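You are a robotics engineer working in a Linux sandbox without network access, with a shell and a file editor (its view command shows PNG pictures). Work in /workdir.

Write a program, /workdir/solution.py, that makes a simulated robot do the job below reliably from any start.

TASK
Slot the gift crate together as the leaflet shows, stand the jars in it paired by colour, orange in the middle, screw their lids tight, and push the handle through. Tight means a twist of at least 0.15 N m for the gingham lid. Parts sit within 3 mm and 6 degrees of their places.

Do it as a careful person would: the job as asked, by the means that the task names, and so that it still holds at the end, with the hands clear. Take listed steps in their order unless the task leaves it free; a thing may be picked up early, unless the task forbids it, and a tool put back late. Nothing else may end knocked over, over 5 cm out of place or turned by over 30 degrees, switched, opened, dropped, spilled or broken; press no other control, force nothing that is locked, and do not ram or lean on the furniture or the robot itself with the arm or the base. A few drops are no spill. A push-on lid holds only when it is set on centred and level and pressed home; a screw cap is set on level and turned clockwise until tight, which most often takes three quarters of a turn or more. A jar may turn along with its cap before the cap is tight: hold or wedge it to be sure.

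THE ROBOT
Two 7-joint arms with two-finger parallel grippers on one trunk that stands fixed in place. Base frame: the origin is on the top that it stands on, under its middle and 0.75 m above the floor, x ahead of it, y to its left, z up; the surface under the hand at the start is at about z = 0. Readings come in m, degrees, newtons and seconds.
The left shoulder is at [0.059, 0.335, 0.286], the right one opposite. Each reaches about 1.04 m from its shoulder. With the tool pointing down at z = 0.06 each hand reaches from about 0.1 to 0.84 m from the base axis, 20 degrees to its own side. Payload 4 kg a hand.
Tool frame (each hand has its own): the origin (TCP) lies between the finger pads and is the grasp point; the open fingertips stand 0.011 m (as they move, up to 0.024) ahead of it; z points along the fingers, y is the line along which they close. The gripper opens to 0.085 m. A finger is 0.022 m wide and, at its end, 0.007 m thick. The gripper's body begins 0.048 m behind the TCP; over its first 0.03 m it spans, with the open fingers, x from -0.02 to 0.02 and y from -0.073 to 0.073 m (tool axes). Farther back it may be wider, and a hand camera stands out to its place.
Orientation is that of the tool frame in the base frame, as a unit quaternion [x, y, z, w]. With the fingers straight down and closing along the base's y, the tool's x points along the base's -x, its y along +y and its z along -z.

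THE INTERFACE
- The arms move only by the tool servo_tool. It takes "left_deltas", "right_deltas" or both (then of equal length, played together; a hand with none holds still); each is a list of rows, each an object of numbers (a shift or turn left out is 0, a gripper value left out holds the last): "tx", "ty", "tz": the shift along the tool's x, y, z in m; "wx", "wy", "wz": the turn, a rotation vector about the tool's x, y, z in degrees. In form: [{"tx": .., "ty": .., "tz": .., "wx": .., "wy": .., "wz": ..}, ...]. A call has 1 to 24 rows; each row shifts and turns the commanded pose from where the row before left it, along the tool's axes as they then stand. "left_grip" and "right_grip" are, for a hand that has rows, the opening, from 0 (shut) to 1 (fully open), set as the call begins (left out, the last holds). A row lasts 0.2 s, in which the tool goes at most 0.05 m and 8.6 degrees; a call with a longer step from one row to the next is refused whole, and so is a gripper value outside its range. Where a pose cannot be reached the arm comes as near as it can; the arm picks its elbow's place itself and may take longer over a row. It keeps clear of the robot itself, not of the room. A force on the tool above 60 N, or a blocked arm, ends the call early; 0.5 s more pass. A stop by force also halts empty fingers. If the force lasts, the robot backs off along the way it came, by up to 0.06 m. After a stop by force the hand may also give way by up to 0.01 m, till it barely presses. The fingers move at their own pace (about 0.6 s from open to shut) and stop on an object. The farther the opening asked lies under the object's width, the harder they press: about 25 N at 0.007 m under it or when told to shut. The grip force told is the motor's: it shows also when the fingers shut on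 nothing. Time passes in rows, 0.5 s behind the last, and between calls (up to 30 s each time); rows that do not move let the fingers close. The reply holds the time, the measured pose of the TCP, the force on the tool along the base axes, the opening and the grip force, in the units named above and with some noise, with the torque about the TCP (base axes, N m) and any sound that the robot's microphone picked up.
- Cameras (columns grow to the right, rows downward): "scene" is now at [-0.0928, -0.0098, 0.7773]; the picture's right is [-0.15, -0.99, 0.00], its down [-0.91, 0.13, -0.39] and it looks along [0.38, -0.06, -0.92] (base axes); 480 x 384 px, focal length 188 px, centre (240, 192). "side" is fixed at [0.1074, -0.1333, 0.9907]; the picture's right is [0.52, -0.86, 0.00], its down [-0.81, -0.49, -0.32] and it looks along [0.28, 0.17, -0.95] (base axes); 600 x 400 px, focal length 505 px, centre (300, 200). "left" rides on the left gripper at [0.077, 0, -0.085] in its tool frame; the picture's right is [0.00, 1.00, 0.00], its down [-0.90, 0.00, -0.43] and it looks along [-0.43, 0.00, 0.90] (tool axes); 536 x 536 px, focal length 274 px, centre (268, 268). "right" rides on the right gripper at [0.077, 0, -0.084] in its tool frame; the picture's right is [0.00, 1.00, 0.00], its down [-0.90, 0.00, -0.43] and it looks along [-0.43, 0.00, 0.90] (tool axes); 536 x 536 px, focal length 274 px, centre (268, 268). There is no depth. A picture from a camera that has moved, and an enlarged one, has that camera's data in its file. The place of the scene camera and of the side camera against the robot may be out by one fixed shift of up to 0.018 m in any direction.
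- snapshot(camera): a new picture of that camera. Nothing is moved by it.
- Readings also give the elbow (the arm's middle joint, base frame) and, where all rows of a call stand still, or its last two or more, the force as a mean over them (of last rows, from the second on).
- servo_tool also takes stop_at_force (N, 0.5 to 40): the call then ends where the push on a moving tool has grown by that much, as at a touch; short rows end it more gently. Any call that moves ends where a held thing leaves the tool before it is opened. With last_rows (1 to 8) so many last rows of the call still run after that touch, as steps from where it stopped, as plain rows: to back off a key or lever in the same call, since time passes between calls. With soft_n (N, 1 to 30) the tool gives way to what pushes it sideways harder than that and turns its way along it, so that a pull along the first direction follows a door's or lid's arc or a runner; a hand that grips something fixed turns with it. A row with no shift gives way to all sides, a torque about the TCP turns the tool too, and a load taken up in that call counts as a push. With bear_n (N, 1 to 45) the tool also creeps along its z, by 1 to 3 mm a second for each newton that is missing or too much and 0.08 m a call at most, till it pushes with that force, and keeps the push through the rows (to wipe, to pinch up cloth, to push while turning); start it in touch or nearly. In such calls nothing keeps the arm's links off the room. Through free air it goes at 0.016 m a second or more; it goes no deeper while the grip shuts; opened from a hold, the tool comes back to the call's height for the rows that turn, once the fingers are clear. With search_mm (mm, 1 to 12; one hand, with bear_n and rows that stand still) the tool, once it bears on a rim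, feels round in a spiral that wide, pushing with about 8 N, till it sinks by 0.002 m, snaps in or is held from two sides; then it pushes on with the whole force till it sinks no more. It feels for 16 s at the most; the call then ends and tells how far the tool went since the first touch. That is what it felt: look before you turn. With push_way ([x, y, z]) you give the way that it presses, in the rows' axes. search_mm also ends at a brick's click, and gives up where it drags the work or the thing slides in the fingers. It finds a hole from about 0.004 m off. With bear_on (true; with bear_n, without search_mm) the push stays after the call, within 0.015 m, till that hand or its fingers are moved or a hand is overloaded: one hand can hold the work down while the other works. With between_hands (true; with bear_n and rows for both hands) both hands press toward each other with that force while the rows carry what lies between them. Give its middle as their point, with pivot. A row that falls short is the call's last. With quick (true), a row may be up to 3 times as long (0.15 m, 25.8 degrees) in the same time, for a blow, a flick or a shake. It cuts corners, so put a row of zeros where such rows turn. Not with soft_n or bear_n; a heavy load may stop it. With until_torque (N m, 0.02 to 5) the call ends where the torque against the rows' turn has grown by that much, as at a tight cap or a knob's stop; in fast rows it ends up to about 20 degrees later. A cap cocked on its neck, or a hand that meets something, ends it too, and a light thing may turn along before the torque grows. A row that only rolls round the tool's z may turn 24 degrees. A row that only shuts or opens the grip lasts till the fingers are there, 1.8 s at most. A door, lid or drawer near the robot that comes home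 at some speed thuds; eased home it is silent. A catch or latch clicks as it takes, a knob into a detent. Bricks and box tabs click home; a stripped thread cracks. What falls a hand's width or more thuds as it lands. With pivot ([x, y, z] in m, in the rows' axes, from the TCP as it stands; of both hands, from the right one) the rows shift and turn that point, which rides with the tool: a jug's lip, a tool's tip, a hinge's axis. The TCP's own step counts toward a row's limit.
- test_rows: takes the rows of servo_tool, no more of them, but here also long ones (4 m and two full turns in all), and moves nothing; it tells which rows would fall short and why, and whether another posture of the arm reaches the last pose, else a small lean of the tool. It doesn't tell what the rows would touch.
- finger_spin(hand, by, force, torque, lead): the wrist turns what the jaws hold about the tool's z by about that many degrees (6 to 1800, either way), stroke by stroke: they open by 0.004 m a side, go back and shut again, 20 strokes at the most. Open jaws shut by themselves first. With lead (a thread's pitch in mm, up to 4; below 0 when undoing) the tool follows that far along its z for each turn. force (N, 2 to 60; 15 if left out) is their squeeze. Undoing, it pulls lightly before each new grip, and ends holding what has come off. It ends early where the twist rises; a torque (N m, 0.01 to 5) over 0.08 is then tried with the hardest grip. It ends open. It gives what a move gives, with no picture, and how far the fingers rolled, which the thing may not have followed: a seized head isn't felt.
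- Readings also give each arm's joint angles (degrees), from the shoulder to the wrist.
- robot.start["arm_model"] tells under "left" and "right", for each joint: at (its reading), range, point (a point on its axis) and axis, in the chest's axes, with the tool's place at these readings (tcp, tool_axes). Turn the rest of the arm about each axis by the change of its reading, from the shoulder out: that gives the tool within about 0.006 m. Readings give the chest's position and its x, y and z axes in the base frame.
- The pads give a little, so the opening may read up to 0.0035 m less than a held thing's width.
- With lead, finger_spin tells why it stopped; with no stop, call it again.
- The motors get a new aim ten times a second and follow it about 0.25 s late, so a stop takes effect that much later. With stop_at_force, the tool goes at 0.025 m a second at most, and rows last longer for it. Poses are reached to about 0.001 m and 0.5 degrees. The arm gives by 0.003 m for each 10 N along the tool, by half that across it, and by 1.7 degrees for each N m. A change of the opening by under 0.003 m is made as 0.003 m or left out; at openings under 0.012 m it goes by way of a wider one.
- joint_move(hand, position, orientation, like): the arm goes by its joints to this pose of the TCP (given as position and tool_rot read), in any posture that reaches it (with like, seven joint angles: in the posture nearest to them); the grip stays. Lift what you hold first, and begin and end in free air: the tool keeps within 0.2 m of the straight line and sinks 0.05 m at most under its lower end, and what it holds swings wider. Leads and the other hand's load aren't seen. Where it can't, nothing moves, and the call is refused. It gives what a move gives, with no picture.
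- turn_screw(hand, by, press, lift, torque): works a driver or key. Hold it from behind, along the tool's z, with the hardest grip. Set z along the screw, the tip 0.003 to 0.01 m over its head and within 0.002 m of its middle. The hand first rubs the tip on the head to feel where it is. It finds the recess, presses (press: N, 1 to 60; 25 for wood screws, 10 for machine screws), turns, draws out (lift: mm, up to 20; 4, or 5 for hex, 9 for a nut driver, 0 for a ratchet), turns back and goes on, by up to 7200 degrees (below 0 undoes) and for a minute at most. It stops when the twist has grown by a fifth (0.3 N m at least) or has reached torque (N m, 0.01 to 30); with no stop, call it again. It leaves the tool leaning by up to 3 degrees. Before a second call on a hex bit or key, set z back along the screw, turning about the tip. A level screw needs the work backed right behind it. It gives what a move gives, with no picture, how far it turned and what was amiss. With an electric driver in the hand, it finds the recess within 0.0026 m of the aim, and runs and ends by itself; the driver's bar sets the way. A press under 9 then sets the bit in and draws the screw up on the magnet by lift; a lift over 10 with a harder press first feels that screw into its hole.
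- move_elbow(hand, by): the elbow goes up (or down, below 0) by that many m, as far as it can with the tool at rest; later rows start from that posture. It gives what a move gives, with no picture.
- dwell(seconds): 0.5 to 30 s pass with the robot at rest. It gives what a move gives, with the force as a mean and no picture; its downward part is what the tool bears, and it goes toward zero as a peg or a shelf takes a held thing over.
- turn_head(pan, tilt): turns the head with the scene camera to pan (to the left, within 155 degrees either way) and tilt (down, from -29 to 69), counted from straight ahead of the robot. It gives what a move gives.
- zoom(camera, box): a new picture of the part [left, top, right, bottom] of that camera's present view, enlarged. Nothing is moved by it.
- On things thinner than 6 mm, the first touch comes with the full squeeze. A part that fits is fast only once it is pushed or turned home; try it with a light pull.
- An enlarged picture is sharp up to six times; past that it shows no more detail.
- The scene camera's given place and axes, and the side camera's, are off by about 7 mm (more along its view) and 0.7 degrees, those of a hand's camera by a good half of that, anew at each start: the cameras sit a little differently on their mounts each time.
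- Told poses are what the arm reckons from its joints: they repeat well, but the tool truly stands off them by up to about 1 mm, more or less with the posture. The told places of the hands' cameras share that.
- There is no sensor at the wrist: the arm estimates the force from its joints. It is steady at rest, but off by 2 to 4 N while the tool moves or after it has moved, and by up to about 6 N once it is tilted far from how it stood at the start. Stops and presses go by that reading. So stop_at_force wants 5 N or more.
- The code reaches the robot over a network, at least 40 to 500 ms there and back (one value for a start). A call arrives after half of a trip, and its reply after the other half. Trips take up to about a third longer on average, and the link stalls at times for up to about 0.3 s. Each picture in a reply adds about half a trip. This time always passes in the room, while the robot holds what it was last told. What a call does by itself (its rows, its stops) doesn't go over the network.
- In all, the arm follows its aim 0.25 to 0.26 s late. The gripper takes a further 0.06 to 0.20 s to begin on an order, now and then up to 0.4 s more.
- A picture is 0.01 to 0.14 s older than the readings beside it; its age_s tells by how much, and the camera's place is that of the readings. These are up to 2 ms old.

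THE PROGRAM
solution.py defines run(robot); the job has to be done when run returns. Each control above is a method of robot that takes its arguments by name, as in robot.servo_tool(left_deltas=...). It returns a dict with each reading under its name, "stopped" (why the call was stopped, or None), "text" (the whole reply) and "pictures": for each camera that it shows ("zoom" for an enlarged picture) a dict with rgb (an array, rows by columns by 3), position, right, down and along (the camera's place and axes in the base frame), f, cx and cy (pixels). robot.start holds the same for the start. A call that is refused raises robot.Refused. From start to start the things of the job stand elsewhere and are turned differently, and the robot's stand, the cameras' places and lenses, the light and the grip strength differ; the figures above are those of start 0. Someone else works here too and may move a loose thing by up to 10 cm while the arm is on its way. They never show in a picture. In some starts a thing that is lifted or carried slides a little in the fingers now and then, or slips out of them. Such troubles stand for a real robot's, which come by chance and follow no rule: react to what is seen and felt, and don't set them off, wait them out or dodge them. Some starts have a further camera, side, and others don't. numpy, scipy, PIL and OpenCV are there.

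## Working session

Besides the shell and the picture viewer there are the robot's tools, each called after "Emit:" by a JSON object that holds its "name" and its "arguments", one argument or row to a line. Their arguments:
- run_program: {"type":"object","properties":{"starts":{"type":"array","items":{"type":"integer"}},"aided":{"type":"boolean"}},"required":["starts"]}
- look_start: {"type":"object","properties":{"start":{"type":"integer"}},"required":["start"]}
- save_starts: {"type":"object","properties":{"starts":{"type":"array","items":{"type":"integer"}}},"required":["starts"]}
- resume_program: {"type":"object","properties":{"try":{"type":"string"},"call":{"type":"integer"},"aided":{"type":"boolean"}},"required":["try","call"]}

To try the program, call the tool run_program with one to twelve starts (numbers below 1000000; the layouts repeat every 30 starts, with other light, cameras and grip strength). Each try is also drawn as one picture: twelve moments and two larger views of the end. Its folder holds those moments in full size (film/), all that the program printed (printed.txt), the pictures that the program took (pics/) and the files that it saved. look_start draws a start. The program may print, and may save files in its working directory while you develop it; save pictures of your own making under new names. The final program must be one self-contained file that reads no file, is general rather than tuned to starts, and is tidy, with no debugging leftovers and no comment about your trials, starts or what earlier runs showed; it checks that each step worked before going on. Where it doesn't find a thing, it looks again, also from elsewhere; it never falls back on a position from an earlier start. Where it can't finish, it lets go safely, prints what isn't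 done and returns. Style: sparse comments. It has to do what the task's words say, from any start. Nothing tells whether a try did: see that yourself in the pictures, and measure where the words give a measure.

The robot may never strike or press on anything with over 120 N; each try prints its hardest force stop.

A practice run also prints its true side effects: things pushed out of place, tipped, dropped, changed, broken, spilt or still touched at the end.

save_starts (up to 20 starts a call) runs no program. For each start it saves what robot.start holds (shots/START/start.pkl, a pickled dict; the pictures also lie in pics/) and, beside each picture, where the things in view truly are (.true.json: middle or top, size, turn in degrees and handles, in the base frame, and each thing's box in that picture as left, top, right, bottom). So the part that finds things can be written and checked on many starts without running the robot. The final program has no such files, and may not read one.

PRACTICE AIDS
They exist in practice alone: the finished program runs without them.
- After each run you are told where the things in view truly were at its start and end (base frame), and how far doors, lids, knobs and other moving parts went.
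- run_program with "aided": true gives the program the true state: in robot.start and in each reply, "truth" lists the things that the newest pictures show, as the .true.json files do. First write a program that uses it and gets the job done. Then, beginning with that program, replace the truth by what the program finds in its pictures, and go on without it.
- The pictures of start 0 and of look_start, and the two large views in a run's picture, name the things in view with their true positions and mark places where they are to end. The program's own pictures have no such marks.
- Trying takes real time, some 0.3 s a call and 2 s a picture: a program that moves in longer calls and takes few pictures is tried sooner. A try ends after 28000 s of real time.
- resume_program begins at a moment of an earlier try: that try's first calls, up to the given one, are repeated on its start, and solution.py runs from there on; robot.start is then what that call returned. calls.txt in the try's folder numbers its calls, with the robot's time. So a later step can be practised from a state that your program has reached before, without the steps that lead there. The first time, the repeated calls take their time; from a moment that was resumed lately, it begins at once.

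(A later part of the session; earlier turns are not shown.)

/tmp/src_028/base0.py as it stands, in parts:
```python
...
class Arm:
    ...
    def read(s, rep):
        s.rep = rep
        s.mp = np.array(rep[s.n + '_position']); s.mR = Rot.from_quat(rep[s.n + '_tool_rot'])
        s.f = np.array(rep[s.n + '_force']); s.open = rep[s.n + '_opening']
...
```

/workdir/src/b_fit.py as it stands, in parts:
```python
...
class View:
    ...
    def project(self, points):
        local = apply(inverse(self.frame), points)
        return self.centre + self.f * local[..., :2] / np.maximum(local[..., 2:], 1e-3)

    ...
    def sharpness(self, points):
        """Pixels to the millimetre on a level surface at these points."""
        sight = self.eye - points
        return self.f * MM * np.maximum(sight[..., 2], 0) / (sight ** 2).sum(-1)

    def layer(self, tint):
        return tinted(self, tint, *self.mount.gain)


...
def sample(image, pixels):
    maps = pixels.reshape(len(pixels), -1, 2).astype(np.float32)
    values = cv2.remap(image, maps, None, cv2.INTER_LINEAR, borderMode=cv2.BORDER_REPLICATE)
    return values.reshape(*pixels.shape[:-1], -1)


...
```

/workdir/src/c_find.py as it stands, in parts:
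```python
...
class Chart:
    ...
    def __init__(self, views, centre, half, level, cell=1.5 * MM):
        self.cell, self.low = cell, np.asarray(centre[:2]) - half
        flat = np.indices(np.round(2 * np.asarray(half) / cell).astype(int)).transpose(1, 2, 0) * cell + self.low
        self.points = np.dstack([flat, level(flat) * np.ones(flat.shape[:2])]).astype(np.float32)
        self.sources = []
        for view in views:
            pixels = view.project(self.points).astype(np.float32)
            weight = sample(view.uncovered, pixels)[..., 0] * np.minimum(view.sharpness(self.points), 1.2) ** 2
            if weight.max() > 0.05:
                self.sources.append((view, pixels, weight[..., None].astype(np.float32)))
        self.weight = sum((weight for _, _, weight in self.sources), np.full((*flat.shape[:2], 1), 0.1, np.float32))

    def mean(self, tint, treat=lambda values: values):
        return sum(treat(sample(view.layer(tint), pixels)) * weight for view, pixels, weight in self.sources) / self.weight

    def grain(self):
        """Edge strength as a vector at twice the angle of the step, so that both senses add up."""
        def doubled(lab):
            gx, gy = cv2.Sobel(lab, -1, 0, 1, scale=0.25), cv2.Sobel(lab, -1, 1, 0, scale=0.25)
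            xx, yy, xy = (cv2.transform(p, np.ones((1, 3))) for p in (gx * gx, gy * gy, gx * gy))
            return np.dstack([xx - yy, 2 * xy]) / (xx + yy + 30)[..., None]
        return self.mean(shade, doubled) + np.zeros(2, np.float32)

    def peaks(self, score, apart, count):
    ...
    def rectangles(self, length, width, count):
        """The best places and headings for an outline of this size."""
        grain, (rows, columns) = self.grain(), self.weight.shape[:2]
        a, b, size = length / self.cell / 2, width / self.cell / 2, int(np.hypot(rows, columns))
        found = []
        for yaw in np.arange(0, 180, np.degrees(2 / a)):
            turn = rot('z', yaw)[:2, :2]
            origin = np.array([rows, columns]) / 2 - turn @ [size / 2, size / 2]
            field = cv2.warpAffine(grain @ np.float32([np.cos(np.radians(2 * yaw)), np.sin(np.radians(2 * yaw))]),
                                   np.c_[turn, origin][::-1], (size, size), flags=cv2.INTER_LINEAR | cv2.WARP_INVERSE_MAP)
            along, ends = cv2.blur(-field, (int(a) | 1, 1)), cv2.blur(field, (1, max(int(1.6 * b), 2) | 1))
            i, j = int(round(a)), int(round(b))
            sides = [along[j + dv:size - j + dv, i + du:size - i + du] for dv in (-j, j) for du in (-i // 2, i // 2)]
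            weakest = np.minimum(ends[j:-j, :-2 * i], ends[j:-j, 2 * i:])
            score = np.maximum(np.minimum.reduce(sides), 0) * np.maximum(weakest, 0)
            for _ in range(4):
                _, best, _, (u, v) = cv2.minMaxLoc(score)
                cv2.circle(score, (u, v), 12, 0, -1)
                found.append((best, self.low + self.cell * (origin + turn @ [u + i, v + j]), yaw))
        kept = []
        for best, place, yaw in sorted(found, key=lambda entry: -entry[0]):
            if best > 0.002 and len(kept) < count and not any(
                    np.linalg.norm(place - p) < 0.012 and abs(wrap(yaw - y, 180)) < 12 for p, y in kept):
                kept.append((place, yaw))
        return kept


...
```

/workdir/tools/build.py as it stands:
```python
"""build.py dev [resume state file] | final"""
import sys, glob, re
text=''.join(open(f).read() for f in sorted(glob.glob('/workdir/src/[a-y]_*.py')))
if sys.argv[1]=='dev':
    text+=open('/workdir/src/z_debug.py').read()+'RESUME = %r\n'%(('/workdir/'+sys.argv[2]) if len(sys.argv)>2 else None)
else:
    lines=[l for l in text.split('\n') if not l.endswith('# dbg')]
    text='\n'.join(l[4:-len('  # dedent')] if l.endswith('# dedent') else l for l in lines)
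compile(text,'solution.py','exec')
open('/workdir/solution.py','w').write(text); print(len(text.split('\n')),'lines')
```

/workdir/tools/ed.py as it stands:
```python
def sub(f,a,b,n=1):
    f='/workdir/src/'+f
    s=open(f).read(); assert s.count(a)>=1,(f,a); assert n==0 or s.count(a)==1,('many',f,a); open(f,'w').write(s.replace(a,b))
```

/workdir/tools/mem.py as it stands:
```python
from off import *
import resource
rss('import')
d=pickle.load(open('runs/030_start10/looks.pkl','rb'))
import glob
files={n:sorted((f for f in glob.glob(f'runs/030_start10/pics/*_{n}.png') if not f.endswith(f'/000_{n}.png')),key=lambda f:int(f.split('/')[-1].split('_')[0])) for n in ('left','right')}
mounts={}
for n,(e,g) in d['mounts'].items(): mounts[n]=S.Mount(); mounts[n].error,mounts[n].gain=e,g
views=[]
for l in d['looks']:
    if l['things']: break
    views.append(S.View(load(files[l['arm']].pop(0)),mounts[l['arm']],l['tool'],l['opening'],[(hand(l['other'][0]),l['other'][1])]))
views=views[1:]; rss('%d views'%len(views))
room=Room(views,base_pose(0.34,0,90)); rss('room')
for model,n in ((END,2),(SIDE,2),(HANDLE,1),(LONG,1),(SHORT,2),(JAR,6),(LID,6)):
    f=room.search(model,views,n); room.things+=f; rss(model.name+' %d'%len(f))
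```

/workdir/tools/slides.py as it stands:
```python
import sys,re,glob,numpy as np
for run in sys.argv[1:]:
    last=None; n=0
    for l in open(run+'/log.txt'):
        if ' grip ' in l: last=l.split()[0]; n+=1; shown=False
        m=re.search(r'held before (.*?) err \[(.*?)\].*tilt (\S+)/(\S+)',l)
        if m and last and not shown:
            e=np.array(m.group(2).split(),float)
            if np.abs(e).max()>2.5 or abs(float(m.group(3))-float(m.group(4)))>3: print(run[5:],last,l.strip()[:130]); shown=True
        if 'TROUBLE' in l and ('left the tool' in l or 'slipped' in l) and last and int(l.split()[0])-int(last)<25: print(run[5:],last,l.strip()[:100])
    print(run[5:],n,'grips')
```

```bash
cd /workdir; cat > tools/e1.py <<'E'
from ed import sub
s=open('src/c_find.py').read()
a=s.index("        self.sources = []"); b=s.index("    def grain(self)")
sub('c_find.py', s[a:b], '''
    def mean(self, tint, treat=lambda values: values):
        total, weights = 0, np.full((*self.points.shape[:2], 1), 0.1, np.float32)
        for view in self.views:
            pixels = view.project(self.points).astype(np.float32)
            weight = sample(view.uncovered, pixels) * np.minimum(view.sharpness(self.points), 1.2)[..., None].astype(np.float32) ** 2
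            if weight.max() > 0.05:
                total, weights = total + treat(sample(view.layer(tint), pixels)) * weight, weights + weight
        return total / weights

''')
sub('c_find.py', "        self.cell, self.low = cell, np.asarray(centre[:2]) - half\n", "        self.views, self.cell, self.low = views, cell, np.asarray(centre[:2]) - half\n")
sub('c_find.py', "self.weight.shape[:2]", "self.points.shape[:2]")
E
python3 - <<'E'
import sys; sys.path.insert(0,'tools'); exec(open('tools/e1.py').read())
E
python3 tools/build.py dev; python3 tools/mem.py
```

```text
2200 lines
import 98 MB peak 99 now 1s
22 views 126 MB peak 127 now 1s
room 164 MB peak 154 now 2s
end 2 191 MB peak 178 now 8s
side 2 215 MB peak 212 now 13s
handle 1 216 MB peak 216 now 18s
long divider 1 216 MB peak 216 now 22s
short divider 2 216 MB peak 208 now 25s
jar 6 220 MB peak 182 now 34s
lid 6 220 MB peak 177 now 40s
```

Emit:
{"name": "run_program", "arguments": {
  "starts": [0,13,2,3,5,6,8,9,11],
  "aided": true
}}

```text
start 0: the program ran to its end; ended at 1496 s after 908 calls; force stops 0; side effects: none; picture: runs/031_start0/film.png
truly, at the start (base frame, m): crate end middle [0.348, 0.22, 0.072], turned -90.0 degrees; crate side middle [0.515, 0.27, 0.028], turned -90.0 degrees; short divider middle [0.21, 0.05, 0.015], turned -120.0 degrees; crate end middle [0.292, 0.22, 0.072], turned -90.0 degrees; crate side middle [0.463, 0.27, 0.028], turned -90.0 degrees; short divider middle [0.568, -0.056, 0.004], turned -87.0 degrees; long divider middle [0.224, 0.283, 0.009], turned -76.0 degrees; little cherry jam jar middle [0.513, -0.17, 0.035], turned -90.0 degrees; little cherry jam jar middle [0.437, -0.25, 0.035], turned -90.0 degrees; little apricot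 jam jar middle [0.513, -0.25, 0.035], turned -90.0 degrees; little apricot jam jar middle [0.437, -0.33, 0.035], turned -90.0 degrees; little grape jam jar middle [0.513, -0.33, 0.035], turned -90.0 degrees; little grape jam jar middle [0.437, -0.17, 0.035], turned -90.0 degrees; crate handle middle [0.515, 0.0, 0.023], turned 0.0 degrees; gingham lid middle [0.361, -0.17, 0.015], turned -90.0 degrees; gingham lid middle [0.194, -0.117, 0.006], turned -24.0 degrees
truly, at the end (base frame, m): crate end middle [0.339, -0.084, 0.073], turned 0.0 degrees; crate side middle [0.283, -0.001, 0.04], turned -90.0 degrees; short divider middle [0.34, -0.027, 0.036], turned -1.0 degrees; crate end middle [0.34, 0.084, 0.073], turned -180.0 degrees; crate side middle [0.396, 0.0, 0.04], turned -90.0 degrees; short divider middle [0.34, 0.029, 0.036], turned 0.0 degrees; long divider middle [0.34, 0.001, 0.036], turned -89.0 degrees; little cherry jam jar middle [0.311, 0.056, 0.047], turned 2.0 degrees; little cherry jam jar middle [0.369, 0.057, 0.047], turned -89.0 degrees; little apricot jam jar middle [0.368, 0.002, 0.047], turned -89.0 degrees; little apricot jam jar middle [0.312, 0.001, 0.047], turned 0.0 degrees; little grape jam jar middle [0.369, -0.056, 0.047], turned -1.0 degrees; little grape jam jar middle [0.311, -0.056, 0.047], turned -89.0 degrees; crate handle middle [0.339, 0.001, 0.12], turned -8.0 degrees; gingham lid middle [0.369, -0.056, 0.071], turned 29.0 degrees; gingham lid middle [0.368, 0.002, 0.071], turned -149.0 degrees
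The crate is packed.

start 13: the program ran to its end; ended at 1614 s after 981 calls; force stops 0; side effects: none; picture: runs/031_start13/film.png
truly, at the start (base frame, m): crate end middle [0.348, 0.22, 0.072], turned -90.0 degrees; crate side middle [0.515, 0.27, 0.028], turned -90.0 degrees; short divider middle [0.489, 0.098, 0.013], turned 74.0 degrees; crate end middle [0.292, 0.22, 0.072], turned -90.0 degrees; crate side middle [0.463, 0.27, 0.028], turned -90.0 degrees; short divider middle [0.566, -0.028, 0.004], turned -89.0 degrees; long divider middle [0.408, 0.27, 0.024], turned -90.0 degrees; little cherry jam jar middle [0.531, -0.182, 0.035], turned 145.0 degrees; little cherry jam jar middle [0.437, -0.25, 0.035], turned -90.0 degrees; little apricot jam jar middle [0.513, -0.25, 0.035], turned -90.0 degrees; little apricot jam jar middle [0.437, -0.33, 0.035], turned -90.0 degrees; little grape jam jar middle [0.616, -0.339, 0.026], turned -100.0 degrees; little grape jam jar middle [0.437, -0.17, 0.035], turned -90.0 degrees; crate handle middle [0.515, 0.0, 0.023], turned 0.0 degrees; gingham lid middle [0.361, -0.17, 0.015], turned -90.0 degrees; gingham lid middle [0.244, -0.169, 0.013], turned 164.0 degrees
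truly, at the end (base frame, m): crate end middle [0.339, -0.083, 0.073], turned 0.0 degrees; crate side middle [0.283, 0.001, 0.04], turned -90.0 degrees; short divider middle [0.34, -0.027, 0.036], turned 179.0 degrees; crate end middle [0.34, 0.084, 0.073], turned 180.0 degrees; crate side middle [0.396, 0.001, 0.04], turned -90.0 degrees; short divider middle [0.34, 0.029, 0.036], turned 0.0 degrees; long divider middle [0.34, 0.001, 0.036], turned -89.0 degrees; little cherry jam jar middle [0.369, 0.056, 0.047], turned 89.0 degrees; little cherry jam jar middle [0.311, 0.056, 0.047], turned -91.0 degrees; little apricot jam jar middle [0.368, 0.002, 0.047], turned -87.0 degrees; little apricot jam jar middle [0.312, 0.001, 0.047], turned 0.0 degrees; little grape jam jar middle [0.368, -0.055, 0.047], turned 0.0 degrees; little grape jam jar middle [0.312, -0.055, 0.047], turned -90.0 degrees; crate handle middle [0.339, 0.0, 0.12], turned 0.0 degrees; gingham lid middle [0.312, 0.001, 0.071], turned 74.0 degrees; gingham lid middle [0.312, -0.055, 0.071], turned -74.0 degrees
The crate is packed.

start 2: the program ran to its end; ended at 1254 s after 798 calls; force stops 0; side effects: none; picture: runs/031_start2/film.png
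truly, at the start (base frame, m): crate end middle [0.348, 0.22, 0.072], turned -90.0 degrees; crate side middle [0.515, 0.27, 0.028], turned -90.0 degrees; short divider middle [0.207, 0.137, 0.015], turned 98.0 degrees; crate end middle [0.292, 0.22, 0.072], turned -90.0 degrees; crate side middle [0.463, 0.27, 0.028], turned -90.0 degrees; short divider middle [0.455, -0.07, 0.024], turned -90.0 degrees; long divider middle [0.408, 0.27, 0.024], turned -90.0 degrees; little cherry jam jar middle [0.535, -0.19, 0.035], turned 116.0 degrees; little cherry jam jar middle [0.437, -0.25, 0.035], turned -90.0 degrees; little apricot jam jar middle [0.612, -0.32, 0.026], turned -132.0 degrees; little apricot jam jar middle [0.437, -0.33, 0.035], turned -90.0 degrees; little grape jam jar middle [0.513, -0.33, 0.035], turned -90.0 degrees; little grape jam jar middle [0.437, -0.17, 0.035], turned -90.0 degrees; crate handle middle [0.515, 0.0, 0.023], turned 0.0 degrees; gingham lid middle [0.361, -0.17, 0.015], turned -90.0 degrees; gingham lid middle [0.256, -0.157, 0.015], turned 28.0 degrees
truly, at the end (base frame, m): crate end middle [0.341, -0.084, 0.073], turned 180.0 degrees; crate side middle [0.284, 0.0, 0.04], turned -90.0 degrees; short divider middle [0.342, 0.029, 0.036], turned 180.0 degrees; crate end middle [0.341, 0.084, 0.073], turned 180.0 degrees; crate side middle [0.397, 0.0, 0.04], turned -90.0 degrees; short divider middle [0.34, -0.027, 0.036], turned -177.0 degrees; long divider middle [0.341, 0.001, 0.036], turned -92.0 degrees; little cherry jam jar middle [0.369, 0.057, 0.047], turned 90.0 degrees; little cherry jam jar middle [0.311, 0.056, 0.047], turned 0.0 degrees; little apricot jam jar middle [0.368, 0.003, 0.047], turned -178.0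 degrees; little apricot jam jar middle [0.313, -0.001, 0.047], turned -179.0 degrees; little grape jam jar middle [0.369, -0.056, 0.047], turned 1.0 degrees; little grape jam jar middle [0.311, -0.057, 0.047], turned -92.0 degrees; crate handle middle [0.515, 0.0, 0.023], turned 0.0 degrees; gingham lid middle [0.313, -0.001, 0.071], turned -163.0 degrees; gingham lid middle [0.368, 0.003, 0.071], turned 1.0 degrees
grape lid: the lid is out of the fingers' reach
grape lid: the lid is out of the fingers' reach
grape lid: the lid is out of the fingers' reach
grape lid: the lid is out of the fingers' reach
grape lid: the lid is out of the fingers' reach
grape lid: the lid is out of the fingers' reach
grape lid: the lid is out of the fingers' reach
Stopped: the grape lid would not go in
Not done: grape lid, handle

start 3: the program ran to its end; ended at 1587 s after 1034 calls; force stops 0; side effects: none; picture: runs/031_start3/film.png
truly, at the start (base frame, m): crate end middle [0.348, 0.22, 0.072], turned -90.0 degrees; crate side middle [0.515, 0.27, 0.028], turned -90.0 degrees; short divider middle [0.227, 0.051, 0.015], turned -72.0 degrees; crate end middle [0.292, 0.22, 0.072], turned -90.0 degrees; crate side middle [0.463, 0.27, 0.028], turned -90.0 degrees; short divider middle [0.455, -0.07, 0.024], turned -90.0 degrees; long divider middle [0.408, 0.27, 0.024], turned -90.0 degrees; little cherry jam jar middle [0.522, -0.184, 0.035], turned 3.0 degrees; little cherry jam jar middle [0.437, -0.25, 0.035], turned -90.0 degrees; little apricot jam jar middle [0.507, -0.259, 0.035], turned 92.0 degrees; little apricot jam jar middle [0.437, -0.33, 0.035], turned -90.0 degrees; little grape jam jar middle [0.513, -0.33, 0.035], turned -90.0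 degrees; little grape jam jar middle [0.437, -0.17, 0.035], turned -90.0 degrees; crate handle middle [0.515, 0.0, 0.023], turned 0.0 degrees; gingham lid middle [0.361, -0.17, 0.015], turned -90.0 degrees; gingham lid middle [0.207, -0.107, 0.006], turned 61.0 degrees
truly, at the end (base frame, m): crate end middle [0.34, -0.084, 0.073], turned -180.0 degrees; crate side middle [0.284, 0.001, 0.04], turned -90.0 degrees; short divider middle [0.339, 0.029, 0.036], turned -178.0 degrees; crate end middle [0.34, 0.084, 0.073], turned 180.0 degrees; crate side middle [0.396, 0.001, 0.04], turned -90.0 degrees; short divider middle [0.341, -0.027, 0.036], turned 177.0 degrees; long divider middle [0.34, 0.001, 0.036], turned -88.0 degrees; little cherry jam jar middle [0.311, 0.057, 0.047], turned 93.0 degrees; little cherry jam jar middle [0.37, 0.057, 0.047], turned -89.0 degrees; little apricot jam jar middle [0.369, 0.003, 0.047], turned 93.0 degrees; little apricot jam jar middle [0.313, 0.001, 0.047], turned 177.0 degrees; little grape jam jar middle [0.369, -0.056, 0.047], turned 1.0 degrees; little grape jam jar middle [0.312, -0.055, 0.047], turned -91.0 degrees; crate handle middle [0.34, 0.0, 0.12], turned 0.0 degrees; gingham lid middle [0.313, 0.001, 0.071], turned 115.0 degrees; gingham lid middle [0.37, 0.057, 0.071], turned -42.0 degrees
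long divider: the left arm was stopped: stopped in row 3 (left hand): the held thing left the tool; the commanded pose is now the measured one
cherry lid: the lid was not gripped
The crate is packed.

start 5: the program ran to its end; ended at 1284 s after 803 calls; force stops 0; side effects: none; picture: runs/031_start5/film.png
truly, at the start (base frame, m): crate end middle [0.348, 0.22, 0.072], turned -90.0 degrees; crate side middle [0.515, 0.27, 0.028], turned -90.0 degrees; short divider middle [0.417, 0.121, 0.024], turned 177.0 degrees; crate end middle [0.292, 0.22, 0.072], turned -90.0 degrees; crate side middle [0.463, 0.27, 0.028], turned -90.0 degrees; short divider middle [0.455, -0.07, 0.024], turned -90.0 degrees; long divider middle [0.408, 0.27, 0.024], turned -90.0 degrees; little cherry jam jar middle [0.514, -0.189, 0.035], turned 79.0 degrees; little cherry jam jar middle [0.437, -0.25, 0.035], turned -90.0 degrees; little apricot jam jar middle [0.513, -0.25, 0.035], turned -90.0 degrees; little apricot jam jar middle [0.437, -0.33, 0.035], turned -90.0 degrees; little grape jam jar middle [0.513, -0.33, 0.035], turned -90.0 degrees; little grape jam jar middle [0.437, -0.17, 0.035], turned -90.0 degrees; crate handle middle [0.515, 0.0, 0.023], turned 0.0 degrees; gingham lid middle [0.361, -0.17, 0.015], turned -90.0 degrees; gingham lid middle [0.276, -0.142, 0.015], turned -72.0 degrees
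truly, at the end (base frame, m): crate end middle [0.341, -0.084, 0.073], turned -180.0 degrees; crate side middle [0.397, 0.0, 0.04], turned -90.0 degrees; short divider middle [0.341, 0.028, 0.036], turned 178.0 degrees; crate end middle [0.341, 0.084, 0.073], turned -180.0 degrees; crate side middle [0.284, 0.0, 0.04], turned -90.0 degrees; short divider middle [0.34, -0.027, 0.036], turned 2.0 degrees; long divider middle [0.341, 0.001, 0.036], turned -92.0 degrees; little cherry jam jar middle [0.312, 0.057, 0.047], turned 90.0 degrees; little cherry jam jar middle [0.369, 0.056, 0.047], turned -89.0 degrees; little apricot jam jar middle [0.369, 0.001, 0.047], turned -88.0 degrees; little apricot jam jar middle [0.313, 0.0, 0.047], turned -1.0 degrees; little grape jam jar middle [0.37, -0.056, 0.047], turned -2.0 degrees; little grape jam jar middle [0.312, -0.056, 0.047], turned -90.0 degrees; crate handle middle [0.515, 0.0, 0.023], turned 0.0 degrees; gingham lid middle [0.369, 0.001, 0.071], turned -147.0 degrees; gingham lid middle [0.312, 0.057, 0.071], turned 76.0 degrees
side: the side slipped out
grape lid: the lid is out of the fingers' reach
grape lid: the lid is out of the fingers' reach
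grape lid: the lid is out of the fingers' reach
grape lid: the lid is out of the fingers' reach
grape lid: the lid is out of the fingers' reach
grape lid: the lid is out of the fingers' reach
grape lid: the lid is out of the fingers' reach
Stopped: the grape lid would not go in
Not done: grape lid, handle

start 6: the program ran to its end; ended at 1115 s after 672 calls; force stops 0; side effects: none; picture: runs/031_start6/film.png
truly, at the start (base frame, m): crate end middle [0.348, 0.22, 0.072], turned -90.0 degrees; crate side middle [0.515, 0.27, 0.028], turned -90.0 degrees; short divider middle [0.177, 0.142, 0.015], turned 21.0 degrees; crate end middle [0.292, 0.22, 0.072], turned -90.0 degrees; crate side middle [0.463, 0.27, 0.028], turned -90.0 degrees; short divider middle [0.385, -0.122, 0.024], turned 3.0 degrees; long divider middle [0.408, 0.27, 0.024], turned -90.0 degrees; little cherry jam jar middle [0.532, -0.198, 0.035], turned 91.0 degrees; little cherry jam jar middle [0.437, -0.25, 0.035], turned -90.0 degrees; little apricot jam jar middle [0.608, -0.316, 0.026], turned 179.0 degrees; little apricot jam jar middle [0.437, -0.33, 0.035], turned -90.0 degrees; little grape jam jar middle [0.513, -0.33, 0.035], turned -90.0 degrees; little grape jam jar middle [0.437, -0.17, 0.035], turned -90.0 degrees; crate handle middle [0.515, 0.0, 0.023], turned 0.0 degrees; gingham lid middle [0.361, -0.17, 0.015], turned -90.0 degrees; gingham lid middle [0.251, -0.176, 0.015], turned 83.0 degrees
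truly, at the end (base frame, m): crate end middle [0.341, 0.084, 0.073], turned -179.0 degrees; crate side middle [0.284, -0.001, 0.04], turned -90.0 degrees; short divider middle [0.34, 0.028, 0.036], turned 3.0 degrees; crate end middle [0.34, -0.084, 0.073], turned 1.0 degrees; crate side middle [0.397, 0.001, 0.04], turned -90.0 degrees; short divider middle [0.339, -0.029, 0.036], turned -1.0 degrees; long divider middle [0.339, 0.0, 0.036], turned -90.0 degrees; little cherry jam jar middle [0.311, 0.055, 0.047], turned 180.0 degrees; little cherry jam jar middle [0.369, 0.057, 0.047], turned -90.0 degrees; little apricot jam jar middle [0.368, 0.0, 0.047], turned 2.0 degrees; little apricot jam jar middle [0.312, -0.001, 0.047], turned 0.0 degrees; little grape jam jar middle [0.369, -0.056, 0.047], turned -1.0 degrees; little grape jam jar middle [0.312, -0.057, 0.047], turned -90.0 degrees; crate handle middle [0.515, 0.0, 0.023], turned 0.0 degrees; gingham lid middle [0.311, 0.055, 0.071], turned 179.0 degrees; gingham lid middle [0.251, -0.176, 0.015], turned 83.0 degrees
apricot lid: the lid is out of the fingers' reach
apricot lid: the lid is out of the fingers' reach
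apricot lid: the lid is out of the fingers' reach
apricot lid: the lid is out of the fingers' reach
apricot lid: the lid is out of the fingers' reach
apricot lid: the lid is out of the fingers' reach
apricot lid: the lid is out of the fingers' reach
Stopped: the apricot lid would not go in
Not done: apricot lid, grape lid, grape lid, handle

start 8: the program ran to its end; ended at 1405 s after 877 calls; force stops 0; side effects: none; picture: runs/031_start8/film.png
truly, at the start (base frame, m): crate end middle [0.348, 0.22, 0.072], turned -90.0 degrees; crate side middle [0.515, 0.27, 0.028], turned -90.0 degrees; short divider middle [0.481, 0.015, 0.024], turned -87.0 degrees; crate end middle [0.292, 0.22, 0.072], turned -90.0 degrees; crate side middle [0.463, 0.27, 0.028], turned -90.0 degrees; short divider middle [0.455, -0.07, 0.024], turned -90.0 degrees; long divider middle [0.408, 0.27, 0.024], turned -90.0 degrees; little cherry jam jar middle [0.524, -0.173, 0.035], turned 44.0 degrees; little cherry jam jar middle [0.437, -0.25, 0.035], turned -90.0 degrees; little apricot jam jar middle [0.513, -0.25, 0.035], turned -90.0 degrees; little apricot jam jar middle [0.437, -0.33, 0.035], turned -90.0 degrees; little grape jam jar middle [0.513, -0.33, 0.035], turned -90.0 degrees; little grape jam jar middle [0.437, -0.17, 0.035], turned -90.0 degrees; crate handle middle [0.515, 0.0, 0.023], turned 0.0 degrees; gingham lid middle [0.361, -0.17, 0.015], turned -90.0 degrees; gingham lid middle [0.202, -0.049, 0.006], turned -28.0 degrees
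truly, at the end (base frame, m): crate end middle [0.34, -0.084, 0.073], turned -180.0 degrees; crate side middle [0.285, 0.0, 0.04], turned -90.0 degrees; short divider middle [0.342, -0.027, 0.036], turned -2.0 degrees; crate end middle [0.341, 0.084, 0.073], turned -180.0 degrees; crate side middle [0.397, 0.001, 0.04], turned -90.0 degrees; short divider middle [0.34, 0.029, 0.036], turned -1.0 degrees; long divider middle [0.341, 0.001, 0.036], turned -88.0 degrees; little cherry jam jar middle [0.37, 0.057, 0.047], turned 0.0 degrees; little cherry jam jar middle [0.313, 0.056, 0.047], turned -2.0 degrees; little apricot jam jar middle [0.369, 0.002, 0.047], turned -178.0 degrees; little apricot jam jar middle [0.314, 0.002, 0.047], turned 0.0 degrees; little grape jam jar middle [0.371, -0.056, 0.047], turned -1.0 degrees; little grape jam jar middle [0.313, -0.055, 0.047], turned -89.0 degrees; crate handle middle [0.341, 0.0, 0.12], turned 0.0 degrees; gingham lid middle [0.313, 0.056, 0.071], turned 167.0 degrees; gingham lid middle [0.369, 0.002, 0.071], turned 47.0 degrees
The crate is packed.

start 9: the program ran to its end; ended at 1403 s after 879 calls; force stops 0; side effects: none; picture: runs/031_start9/film.png
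truly, at the start (base frame, m): crate end middle [0.348, 0.22, 0.072], turned -90.0 degrees; crate side middle [0.515, 0.27, 0.028], turned -90.0 degrees; short divider middle [0.243, 0.156, 0.015], turned -90.0 degrees; crate end middle [0.292, 0.22, 0.072], turned -90.0 degrees; crate side middle [0.463, 0.27, 0.028], turned -90.0 degrees; short divider middle [0.455, -0.07, 0.024], turned -90.0 degrees; long divider middle [0.408, 0.27, 0.024], turned -90.0 degrees; little cherry jam jar middle [0.504, -0.176, 0.035], turned -36.0 degrees; little cherry jam jar middle [0.437, -0.25, 0.035], turned -90.0 degrees; little apricot jam jar middle [0.513, -0.25, 0.035], turned -90.0 degrees; little apricot jam jar middle [0.437, -0.33, 0.035], turned -90.0 degrees; little grape jam jar middle [0.513, -0.33, 0.035], turned -90.0 degrees; little grape jam jar middle [0.437, -0.17, 0.035], turned -90.0 degrees; crate handle middle [0.515, 0.0, 0.023], turned 0.0 degrees; gingham lid middle [0.361, -0.17, 0.015], turned -90.0 degrees; gingham lid middle [0.262, -0.172, 0.015], turned -3.0 degrees
truly, at the end (base frame, m): crate end middle [0.34, -0.084, 0.073], turned 180.0 degrees; crate side middle [0.284, 0.0, 0.04], turned -90.0 degrees; short divider middle [0.341, 0.029, 0.036], turned 0.0 degrees; crate end middle [0.341, 0.084, 0.073], turned -180.0 degrees; crate side middle [0.396, 0.0, 0.04], turned -90.0 degrees; short divider middle [0.341, -0.027, 0.036], turned -2.0 degrees; long divider middle [0.341, 0.001, 0.036], turned 91.0 degrees; little cherry jam jar middle [0.313, 0.056, 0.047], turned 1.0 degrees; little cherry jam jar middle [0.37, 0.057, 0.047], turned -90.0 degrees; little apricot jam jar middle [0.368, 0.002, 0.047], turned 2.0 degrees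; little apricot jam jar middle [0.313, 0.001, 0.047], turned -90.0 degrees; little grape jam jar middle [0.369, -0.056, 0.047], turned 0.0 degrees; little grape jam jar middle [0.311, -0.056, 0.047], turned -89.0 degrees; crate handle middle [0.341, 0.0, 0.12], turned 0.0 degrees; gingham lid middle [0.313, 0.001, 0.071], turned 121.0 degrees; gingham lid middle [0.368, 0.002, 0.071], turned 152.0 degrees
The crate is packed.

start 11: the program ran to its end; ended at 1456 s after 740 calls; force stops 0; side effects: none; picture: runs/031_start11/film.png
truly, at the start (base frame, m): crate end middle [0.348, 0.22, 0.072], turned -90.0 degrees; crate side middle [0.515, 0.27, 0.028], turned -90.0 degrees; short divider middle [0.455, 0.07, 0.024], turned -90.0 degrees; crate end middle [0.292, 0.22, 0.072], turned -90.0 degrees; crate side middle [0.463, 0.27, 0.028], turned -90.0 degrees; short divider middle [0.455, -0.07, 0.024], turned -90.0 degrees; long divider middle [0.318, 0.328, 0.024], turned -179.0 degrees; little cherry jam jar middle [0.512, -0.145, 0.035], turned -105.0 degrees; little cherry jam jar middle [0.434, -0.234, 0.035], turned 71.0 degrees; little apricot jam jar middle [0.518, -0.214, 0.035], turned 13.0 degrees; little apricot jam jar middle [0.437, -0.33, 0.035], turned -90.0 degrees; little grape jam jar middle [0.513, -0.33, 0.035], turned -90.0 degrees; little grape jam jar middle [0.437, -0.17, 0.035], turned -90.0 degrees; crate handle middle [0.515, 0.0, 0.023], turned 0.0 degrees; gingham lid middle [0.361, -0.17, 0.015], turned -90.0 degrees; gingham lid middle [0.238, -0.185, 0.011], turned -57.0 degrees
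truly, at the end (base frame, m): crate end middle [0.341, -0.084, 0.073], turned 0.0 degrees; crate side middle [0.285, -0.001, 0.04], turned -90.0 degrees; short divider middle [0.455, 0.07, 0.024], turned -90.0 degrees; crate end middle [0.34, 0.084, 0.073], turned -180.0 degrees; crate side middle [0.397, 0.0, 0.04], turned -90.0 degrees; short divider middle [0.455, -0.07, 0.024], turned -90.0 degrees; long divider middle [0.318, 0.328, 0.024], turned -179.0 degrees; little cherry jam jar middle [0.512, -0.145, 0.035], turned -105.0 degrees; little cherry jam jar middle [0.434, -0.234, 0.035], turned 71.0 degrees; little apricot jam jar middle [0.518, -0.214, 0.035], turned 13.0 degrees; little apricot jam jar middle [0.437, -0.33, 0.035], turned -90.0 degrees; little grape jam jar middle [0.513, -0.33, 0.035], turned -90.0 degrees; little grape jam jar middle [0.437, -0.17, 0.035], turned -90.0 degrees; crate handle middle [0.515, 0.0, 0.023], turned 0.0 degrees; gingham lid middle [0.361, -0.17, 0.015], turned -90.0 degrees; gingham lid middle [0.238, -0.185, 0.011], turned -57.0 degrees
long divider: no long divider is to be found
long divider: no long divider is to be found
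long divider: no long divider is to be found
long divider: no long divider is to be found
long divider: no long divider is to be found
long divider: no long divider is to be found
long divider: no long divider is to be found
Stopped: the long divider would not go in
Not done: long divider, short divider, short divider, cherry jar, cherry jar, apricot jar, apricot jar, grape jar, grape jar, cherry lid, cherry lid, apricot lid, apricot lid, grape lid, grape lid, handle
```

```bash
cd /workdir; tail -qn1 runs/031*/log.txt; for s in 2 5 6; do echo ---$s; grep -m1 stock runs/031_start$s/log.txt | grep -o "(lid None[^)]*)" | tr '\n' ' '; echo; grep -B4 -m1 "fingers' reach" runs/031_start$s/log.txt | cut -c1-170; done; grep -m1 stock runs/031_start11/log.txt | cut -c1-500; grep "handle" runs/031_start0/log.txt | tail -n 6 | cut -c1-150; python3 tools/slides.py runs/031*| grep -v grips; grep -h " twist [0-9-]" runs/031*/log.txt | grep -v stroke | awk '{printf "%s ", $4}'
```

```text
908 1496 === end real 1407 cpu 214 MB 217
740 1456 === end real 1103 cpu 205 MB 225
981 1614 === end real 1483 cpu 207 MB 219
798 1254 === end real 1223 cpu 174 MB 227
1034 1587 === end real 1492 cpu 201 MB 218
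803 1284 === end real 1187 cpu 169 MB 227
672 1115 === end real 1003 cpu 144 MB 216
877 1405 === end real 1290 cpu 177 MB 216
879 1402 === end real 1303 cpu 189 MB 220
---2
(lid None [ 0.36  -0.33   0.015] 0.93) (lid None [ 0.272 -0.228  0.015] 0.92) (lid None [ 0.256 -0.157  0.015] 0.91) (lid None [ 0.361 -0.17   0.015] 0.89) (lid None [ 0.361 -0.25   0.014] 0.86) (lid None [ 0.245 -0.336  0.013] 0.79) 
782 1234 locate jar 0.8136
782 1234 jar skew 0.4 threaded 178.7 jar err [0.2 0.5 0. ] true [ 0.369 -0.056  0.047] yaw 90.3/1.0 tilt 0.2/0
782 1234 === step 18 grape lid real 1211
782 1234 plan lid inf None
782 1234 TROUBLE the lid is out of the fingers' reach
---5
(lid None [ 0.353 -0.345  0.015] 0.9) (lid None [ 0.276 -0.143  0.015] 0.87) (lid None [ 0.361 -0.171  0.015] 0.86) (lid None [ 0.189 -0.254  0.006] 0.84) (lid None [ 0.373 -0.244  0.015] 0.77) (lid None [ 0.238 -0.338  0.011] 0.76) 
787 1264 locate jar 0.7519
787 1264 jar skew -1.6 threaded 177.6 jar err [ 1.  -0.3  0.2] true [ 0.37  -0.056  0.047] yaw 88.4/-2.0 tilt 0.2/0
787 1264 === step 18 grape lid real 1176
787 1264 plan lid inf None
787 1264 TROUBLE the lid is out of the fingers' reach
---6
(lid None [ 0.367 -0.323  0.015] 0.92) (lid None [ 0.361 -0.17   0.015] 0.91) (lid None [ 0.285 -0.33   0.015] 0.9) (lid None [ 0.242 -0.258  0.013] 0.9) (lid None [ 0.36  -0.25   0.015] 0.88) (lid None [ 0.25  -0.176  0.015] 0.88) 
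653 1086 === step 16 apricot lid real 987
653 1086 plan lid 40.41 (right [   0.2347   -0.2571    0.0319 -139.865   -18.3944    1.2823] 0.056)
656 1092 seen lid [ 241.4 -257.8   13.3] y178.27 tilt 21.1
656 1092 plan lid inf None
656 1092 TROUBLE the lid is out of the fingers' reach
49 90 stock ((end None [0.348 0.221 0.072] 0.83) (end None [0.292 0.221 0.072] 0.78) (side None [0.515 0.271 0.028] 0.85) (side None [0.463 0.271 0.028] 0.81) (handle None [ 0.514 -0.     0.022] 0.89) (short divider None [0.345 0.332 0.024] 0.83) (short divider None [0.454 0.07  0.024] 0.75) (jar cherry [ 0.433 -0.233  0.035] 0.78) (jar apricot [ 0.517 -0.214  0.035] 0.77) (jar grape [ 0.512 -0.33   0.035] 0.77) (jar grape [ 0.436 -0.169  0.035] 0.76) (jar apricot [ 0.436 -0.329  0.035] 0.75) (j
875 1428 entered handle err [0.6 1.1 0.3] true [0.339 0.179 0.121] yaw -34.9/166.0 tilt 89.8/90
884 1447 handle handle err [-0.4  0.6 -0. ] true [0.34  0.027 0.121] yaw -38.6/164.0 tilt 89.7/90
888 1450 entered handle err [ 0.   0.5 -0. ] true [0.339 0.012 0.121] yaw -38.6/164.0 tilt 89.7/90
893 1460 handle in 0.94 handle err [-0.5 -0.1  0.7] true [0.339 0.012 0.12 ] yaw 138.4/-1.0 tilt 90.1/90
901 1475 handle in 0.92 handle err [-0.2  0.1  0. ] true [0.339 0.001 0.12 ] yaw 152.6/-8.0 tilt 90.0/90
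907 1484 final 0.84 handle err [-0.1 -0.3  0.2] true [0.339 0.001 0.12 ] yaw -90.4/-8.0 tilt 89.6/90
031_start3 120 130 236 held before side err [-0.3 -0.8  4.6] true [0.284 0.001 0.086] yaw 89.9/-90.0 tilt 0.3/0
031_start3 187 188 330 TROUBLE the left arm was stopped: stopped in row 3 (left hand): the held thing left the tool
031_start3 243 260 456 held before short divider err [-0.6 -0.2 -2.3] true [ 0.341 -0.028  0.119] yaw -0.1/180.0 tilt 0.1/4
031_start3 720 724 1141 held before lid err [ 0.  -0.5 -2.7] true [0.312 0.    0.166] yaw 30.1/-60.0 tilt 0.1/1
031_start3 972 976 1480 held before handle err [-0.5  0.6  5.7] true [ 0.339 -0.211  0.165] yaw -56.8/-91.0 tilt 89.9/87
031_start5 133 134 238 TROUBLE the side slipped out
031_start5 156 166 296 held before side err [ 1.  -0.2  3.5] true [0.284 0.    0.086] yaw 90.1/-90.0 tilt 0.2/0
0.14 0.12 0.25 0.18 0.38 0.15 0.16 0.16 0.44 0.08 0.31 0.31 0.26 0.21 0.29 0.02 0.15 0.54 0.23 0.24 0.14 0.29 0.18 0.17 0.16 0.38 0.29 0.21 0.4 0.42 0.39 0.25 0.23 0.48 0.21 0.43 0.28 0.16 0.18 0.3 0.1 0.03 0.37 0.05 0.18 0.19 0.04 0.1 0.22 0.2 0.21 0.32 0.21 0.17 0.02 0.11 0.17 0.17 0.19 0.17 0.36 0.24 0.04 0.34 0.18 0.31 0.31 0.1 0.31 0.21 0.35 0 0.21 0.27 0.31 0.25 0.05 0.11 0.33 0.13 0.39 0.19 0.45 0.17 0.45 0.23 0.23 0.37 0.44 0.18 0.39 0.1 0.24 0.16 0.41 0.24 
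```

```bash
cd /workdir && wc -l src/*.py && cat src/e_plan.py
```

```text
   384 src/a_geom.py
   199 src/b_fit.py
    51 src/base0.py
   404 src/c_find.py
   181 src/d_arm.py
    81 src/dev_motion.py
   162 src/e_plan.py
   797 src/f_job.py
    18 src/run_hand.py
    26 src/run_survey.py
    71 src/z_debug.py
  2374 total


# ---------------------------------------------------------------- grasps

class Grasp:
    """The tool's pose G in a thing's frame, the width held, and the opening to come in with."""

    def __init__(self, G, width, play, cost):
        self.G, self.width, self.cost = G, width, cost
        self.entry, self.release = width + play, max(width + min(play, 6 * MM), 0.016)


def pinches(point, closing, approach, width, play, cost, leans=(0,)):
    """Grasps whose fingertips reach a point; when they lean, their leading corner does. Sizes in mm."""
    for lean in leans:
        z = spin(np.multiply(closing, np.radians(lean))) @ approach
        for y in (np.array(closing), np.negative(closing)):
            x = np.cross(y, z)
            origin = np.multiply(point, MM) - z * tip_reach(width * MM) - x * 0.011 * np.sign(round(x @ approach, 6))
            yield Grasp(pose(origin, np.c_[x, y, z]), width * MM, play * MM, cost + (lean / 20) ** 2)


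def plate_grasps(plate):
    half, top = plate.length / 2 / MM, plate.height / 2 / MM
    depth = min(26, 2 * top - 16)
    for x in np.arange(-(half // 7) + 2, half // 7 - 1) * 7:
        for way in (1, -1):
            pad = np.array([(x + a, 0, way * (top - b)) for a in range(-10, 11, 2) for b in np.linspace(1, depth, 7)]) * MM
            cover = np.mean(plate.distance(pad) < 0)
            if cover > 0.55:
                cost = (x / 30) ** 2 + 6 * (1 - cover)
                yield from pinches((x, 0, way * (top - depth)), (0, 1, 0), (0, 0, -way), 8, 14, cost, (0, -12, 12, -24, 24))
                yield from pinches((x, 0, way * (top - depth)), (0, 1, 0), (0, 0, -way), 8, 8, cost + 4)
            if top < 35 and abs(x) < 50:
                for play, cost in ((12, 0), (6, 3)):
                    yield from pinches((x, -2.3 * way, 0), (0, 0, 1), (0, -way, 0), 2 * top, play, cost + (x / 40) ** 2, (0, -20, 20, -35, 35))
    for way in (1, -1):
        if plate is END:
            yield from pinches((0, -2.3 * way, -63.5), (1, 0, 0), (0, -way, 0), 40, 12, 4, (0,))
            for x in (-65, 65):
                yield from pinches((x, -2.3 * way, -33), (0, 0, 1), (0, -way, 0), 38, 10, 2, (0, 20 * way * np.sign(x)))
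        for x, z, width in {SHORT: [(27.75, -1, 46.5), (-27.75, -1, 46.5)],
                            LONG: [(55.75, 1, 46.5), (-55.75, 1, 46.5), (0, 1, 47)]}.get(plate, ()):
            yield from pinches((x, -0.8 * way, z * 8.7), (1, 0, 0), (0, -way, 0), width, 2.6, 12, (35 * way * z,))


@lru_cache(None)
def grasps(model):
    if isinstance(model, Plate):
        return list(plate_grasps(model))
    found = []
    if model is HANDLE:
        for end in (-1, 1):
            for depth, cost in ((9, 0), (4.3, 2)):
                found += pinches((-depth, 0, end * 90.5), (0, 1, 0), (-1, 0, 0), 12, 14, cost)
        return found
    for closing in ring(1, 0, 24)[:12]:
        for play, cost in ((14, 0), (7, 3)):
            depth, width = (16.5, 36) if model is JAR else (0.5, 42)
            found += pinches((0, 0, depth), closing, (0, 0, -1), width, play, cost)
            for lean in (9, 18, 27)[:2 if model is JAR else 3]:
                found += pinches((0, 0, depth - lean / (9 if model is JAR else 6)), closing, (0, 0, -1), width, play, cost + 6, (-lean, lean))
    return found


class Planner:
    """Chooses arms and grasps for taking a thing and bringing it to one of its goal poses."""

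    def __init__(self, room, thing, goals, views=(), failures=(), before=None):
        self.room, self.thing, self.goals, self.views, self.failures = room, thing, goals, views, failures
        self.obstacles = room.fixtures + [other for other in room.things if other is not thing]
        self.before, self.known = before, {}

    def effort(self, arm, tool):
        if tool[2, 2] > -0.5:
            return np.inf
        stance = arm.stance_for(tool)
        if not arm.reaches(stance, 0):
            return np.inf
        failed = sum(17 * close_to(where, tool, 0.012, 25) + 3 * close_to(where, tool, 0.05, 181) for who, where in self.failures if who is arm)
        return ((angle_between(tool[:3, 2], -UP) / 14) ** 2 + 4 * max(0, 1 - arm.yaw_room(stance) / 30)
                + 15 * max(0, -arm.side * stance[1]) + 8 * (not arm.reaches(stance, 0.008)) + failed)

    def crowding(self, tool, *openings):
        key = (*(tool[:3].ravel() * 3000).round(), *openings)
            self.known[key] = 0.0
            for other in self.obstacles:
                room = min(gap(hand(opening), tool, other.model, other.T, 8 * MM) for opening in openings)
                self.known[key] += (4 - room / (2 * MM)) ** 2 if room > 0.3 * MM else np.inf
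                if np.isinf(self.known[key]):
                    break

    def taking(self, arm, grasp, exact):
        tool = self.thing.T @ grasp.G
        cost = grasp.cost + self.effort(arm, tool)
        if self.before:
            cost += 6 * (arm is not self.before[0]) + 2 * (not close_to(tool, self.before[1], 1, 9))
        if exact and cost < np.inf:
            tips = box((-0.012, 0, 0.012), np.outer((-1, 1), grasp.entry / 2 + np.array([0, 0.004, 0.009])).ravel(),
                       [tip_reach(grasp.width) - 0.003])
            cost += self.crowding(tool, grasp.entry, grasp.width) + 40 * self.room.unswept(apply(tool, tips), self.views)
        return cost

    def placing(self, arm, grasp, exact, G=None):
        """The cost of the best goal for this grasp, and that goal."""
        best = np.inf, None
        for goal in self.goals:
            tool = goal @ (grasp.G if G is None else G)
            cost = self.effort(arm, tool)
            if exact and cost < best[0]:
                cost += self.crowding(tool, grasp.release)
            if cost < best[0]:
                best = cost, goal
        return best

    def direct(self, arms):
        def cost(option, exact):
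            taking = self.taking(*option, exact)
            return taking + self.placing(*option, exact)[0] if taking < np.inf else taking
        return cheapest([(arm, grasp) for arm in arms for grasp in grasps(self.thing.model)], cost)

    def partner(self, arm, grasp, G):
        """The best grasp for the other hand to take over with, while this one holds the thing at G."""
        def cost(second, exact):
            spread = angle_between(G[:3, 2], second.G[:3, 2])
            if not 65 < spread < 135:
                return np.inf
            total = second.cost + (self.placing(arm.other, second, exact)[0] if second.G[2, 2] < -0.9 else np.inf)
            if exact and total < np.inf:
                room = gap(hand(grasp.entry), G, hand(second.entry), second.G, 0.02)
                total += (10 - room / (2 * MM)) ** 2 / 4 if room > 7 * MM else np.inf
            return total
        return cheapest(grasps(self.thing.model), cost)

    def choose(self, arms):
        """An arm and a grasp to take the thing with; a change of hands is allowed for where it has to be."""
        def cost(option, exact):
            taking = self.taking(*option, exact)
            return taking + self.partner(*option, option[1].G)[0] if exact and taking < np.inf else taking

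        total, option = self.direct(arms)
        if option is None:
            total, option = cheapest([(arm, grasp) for arm in arms for grasp in grasps(self.thing.model)], cost, 25)
        trace('plan', self.thing.model.name, total, option and (option[0].name, option[0].stance_for(self.thing.T @ option[1].G), option[1].entry))  # dbg
        if option is None:
            raise Trouble(f'the {self.thing.model.name} is out of the fingers\' reach')
        return option


def cheapest(options, cost, most=200):
    """The option of least exact cost. The rough cost is never more than the exact one."""
    best, tested = (np.inf, None), 0
    for rough, option in sorted(((cost(option, False), option) for option in options), key=lambda entry: entry[0]):
        if rough >= best[0] or tested >= most:
            break
        exact = cost(option, True)
        tested += exact < np.inf
        if exact < best[0]:
            best = exact, option
    return best
```

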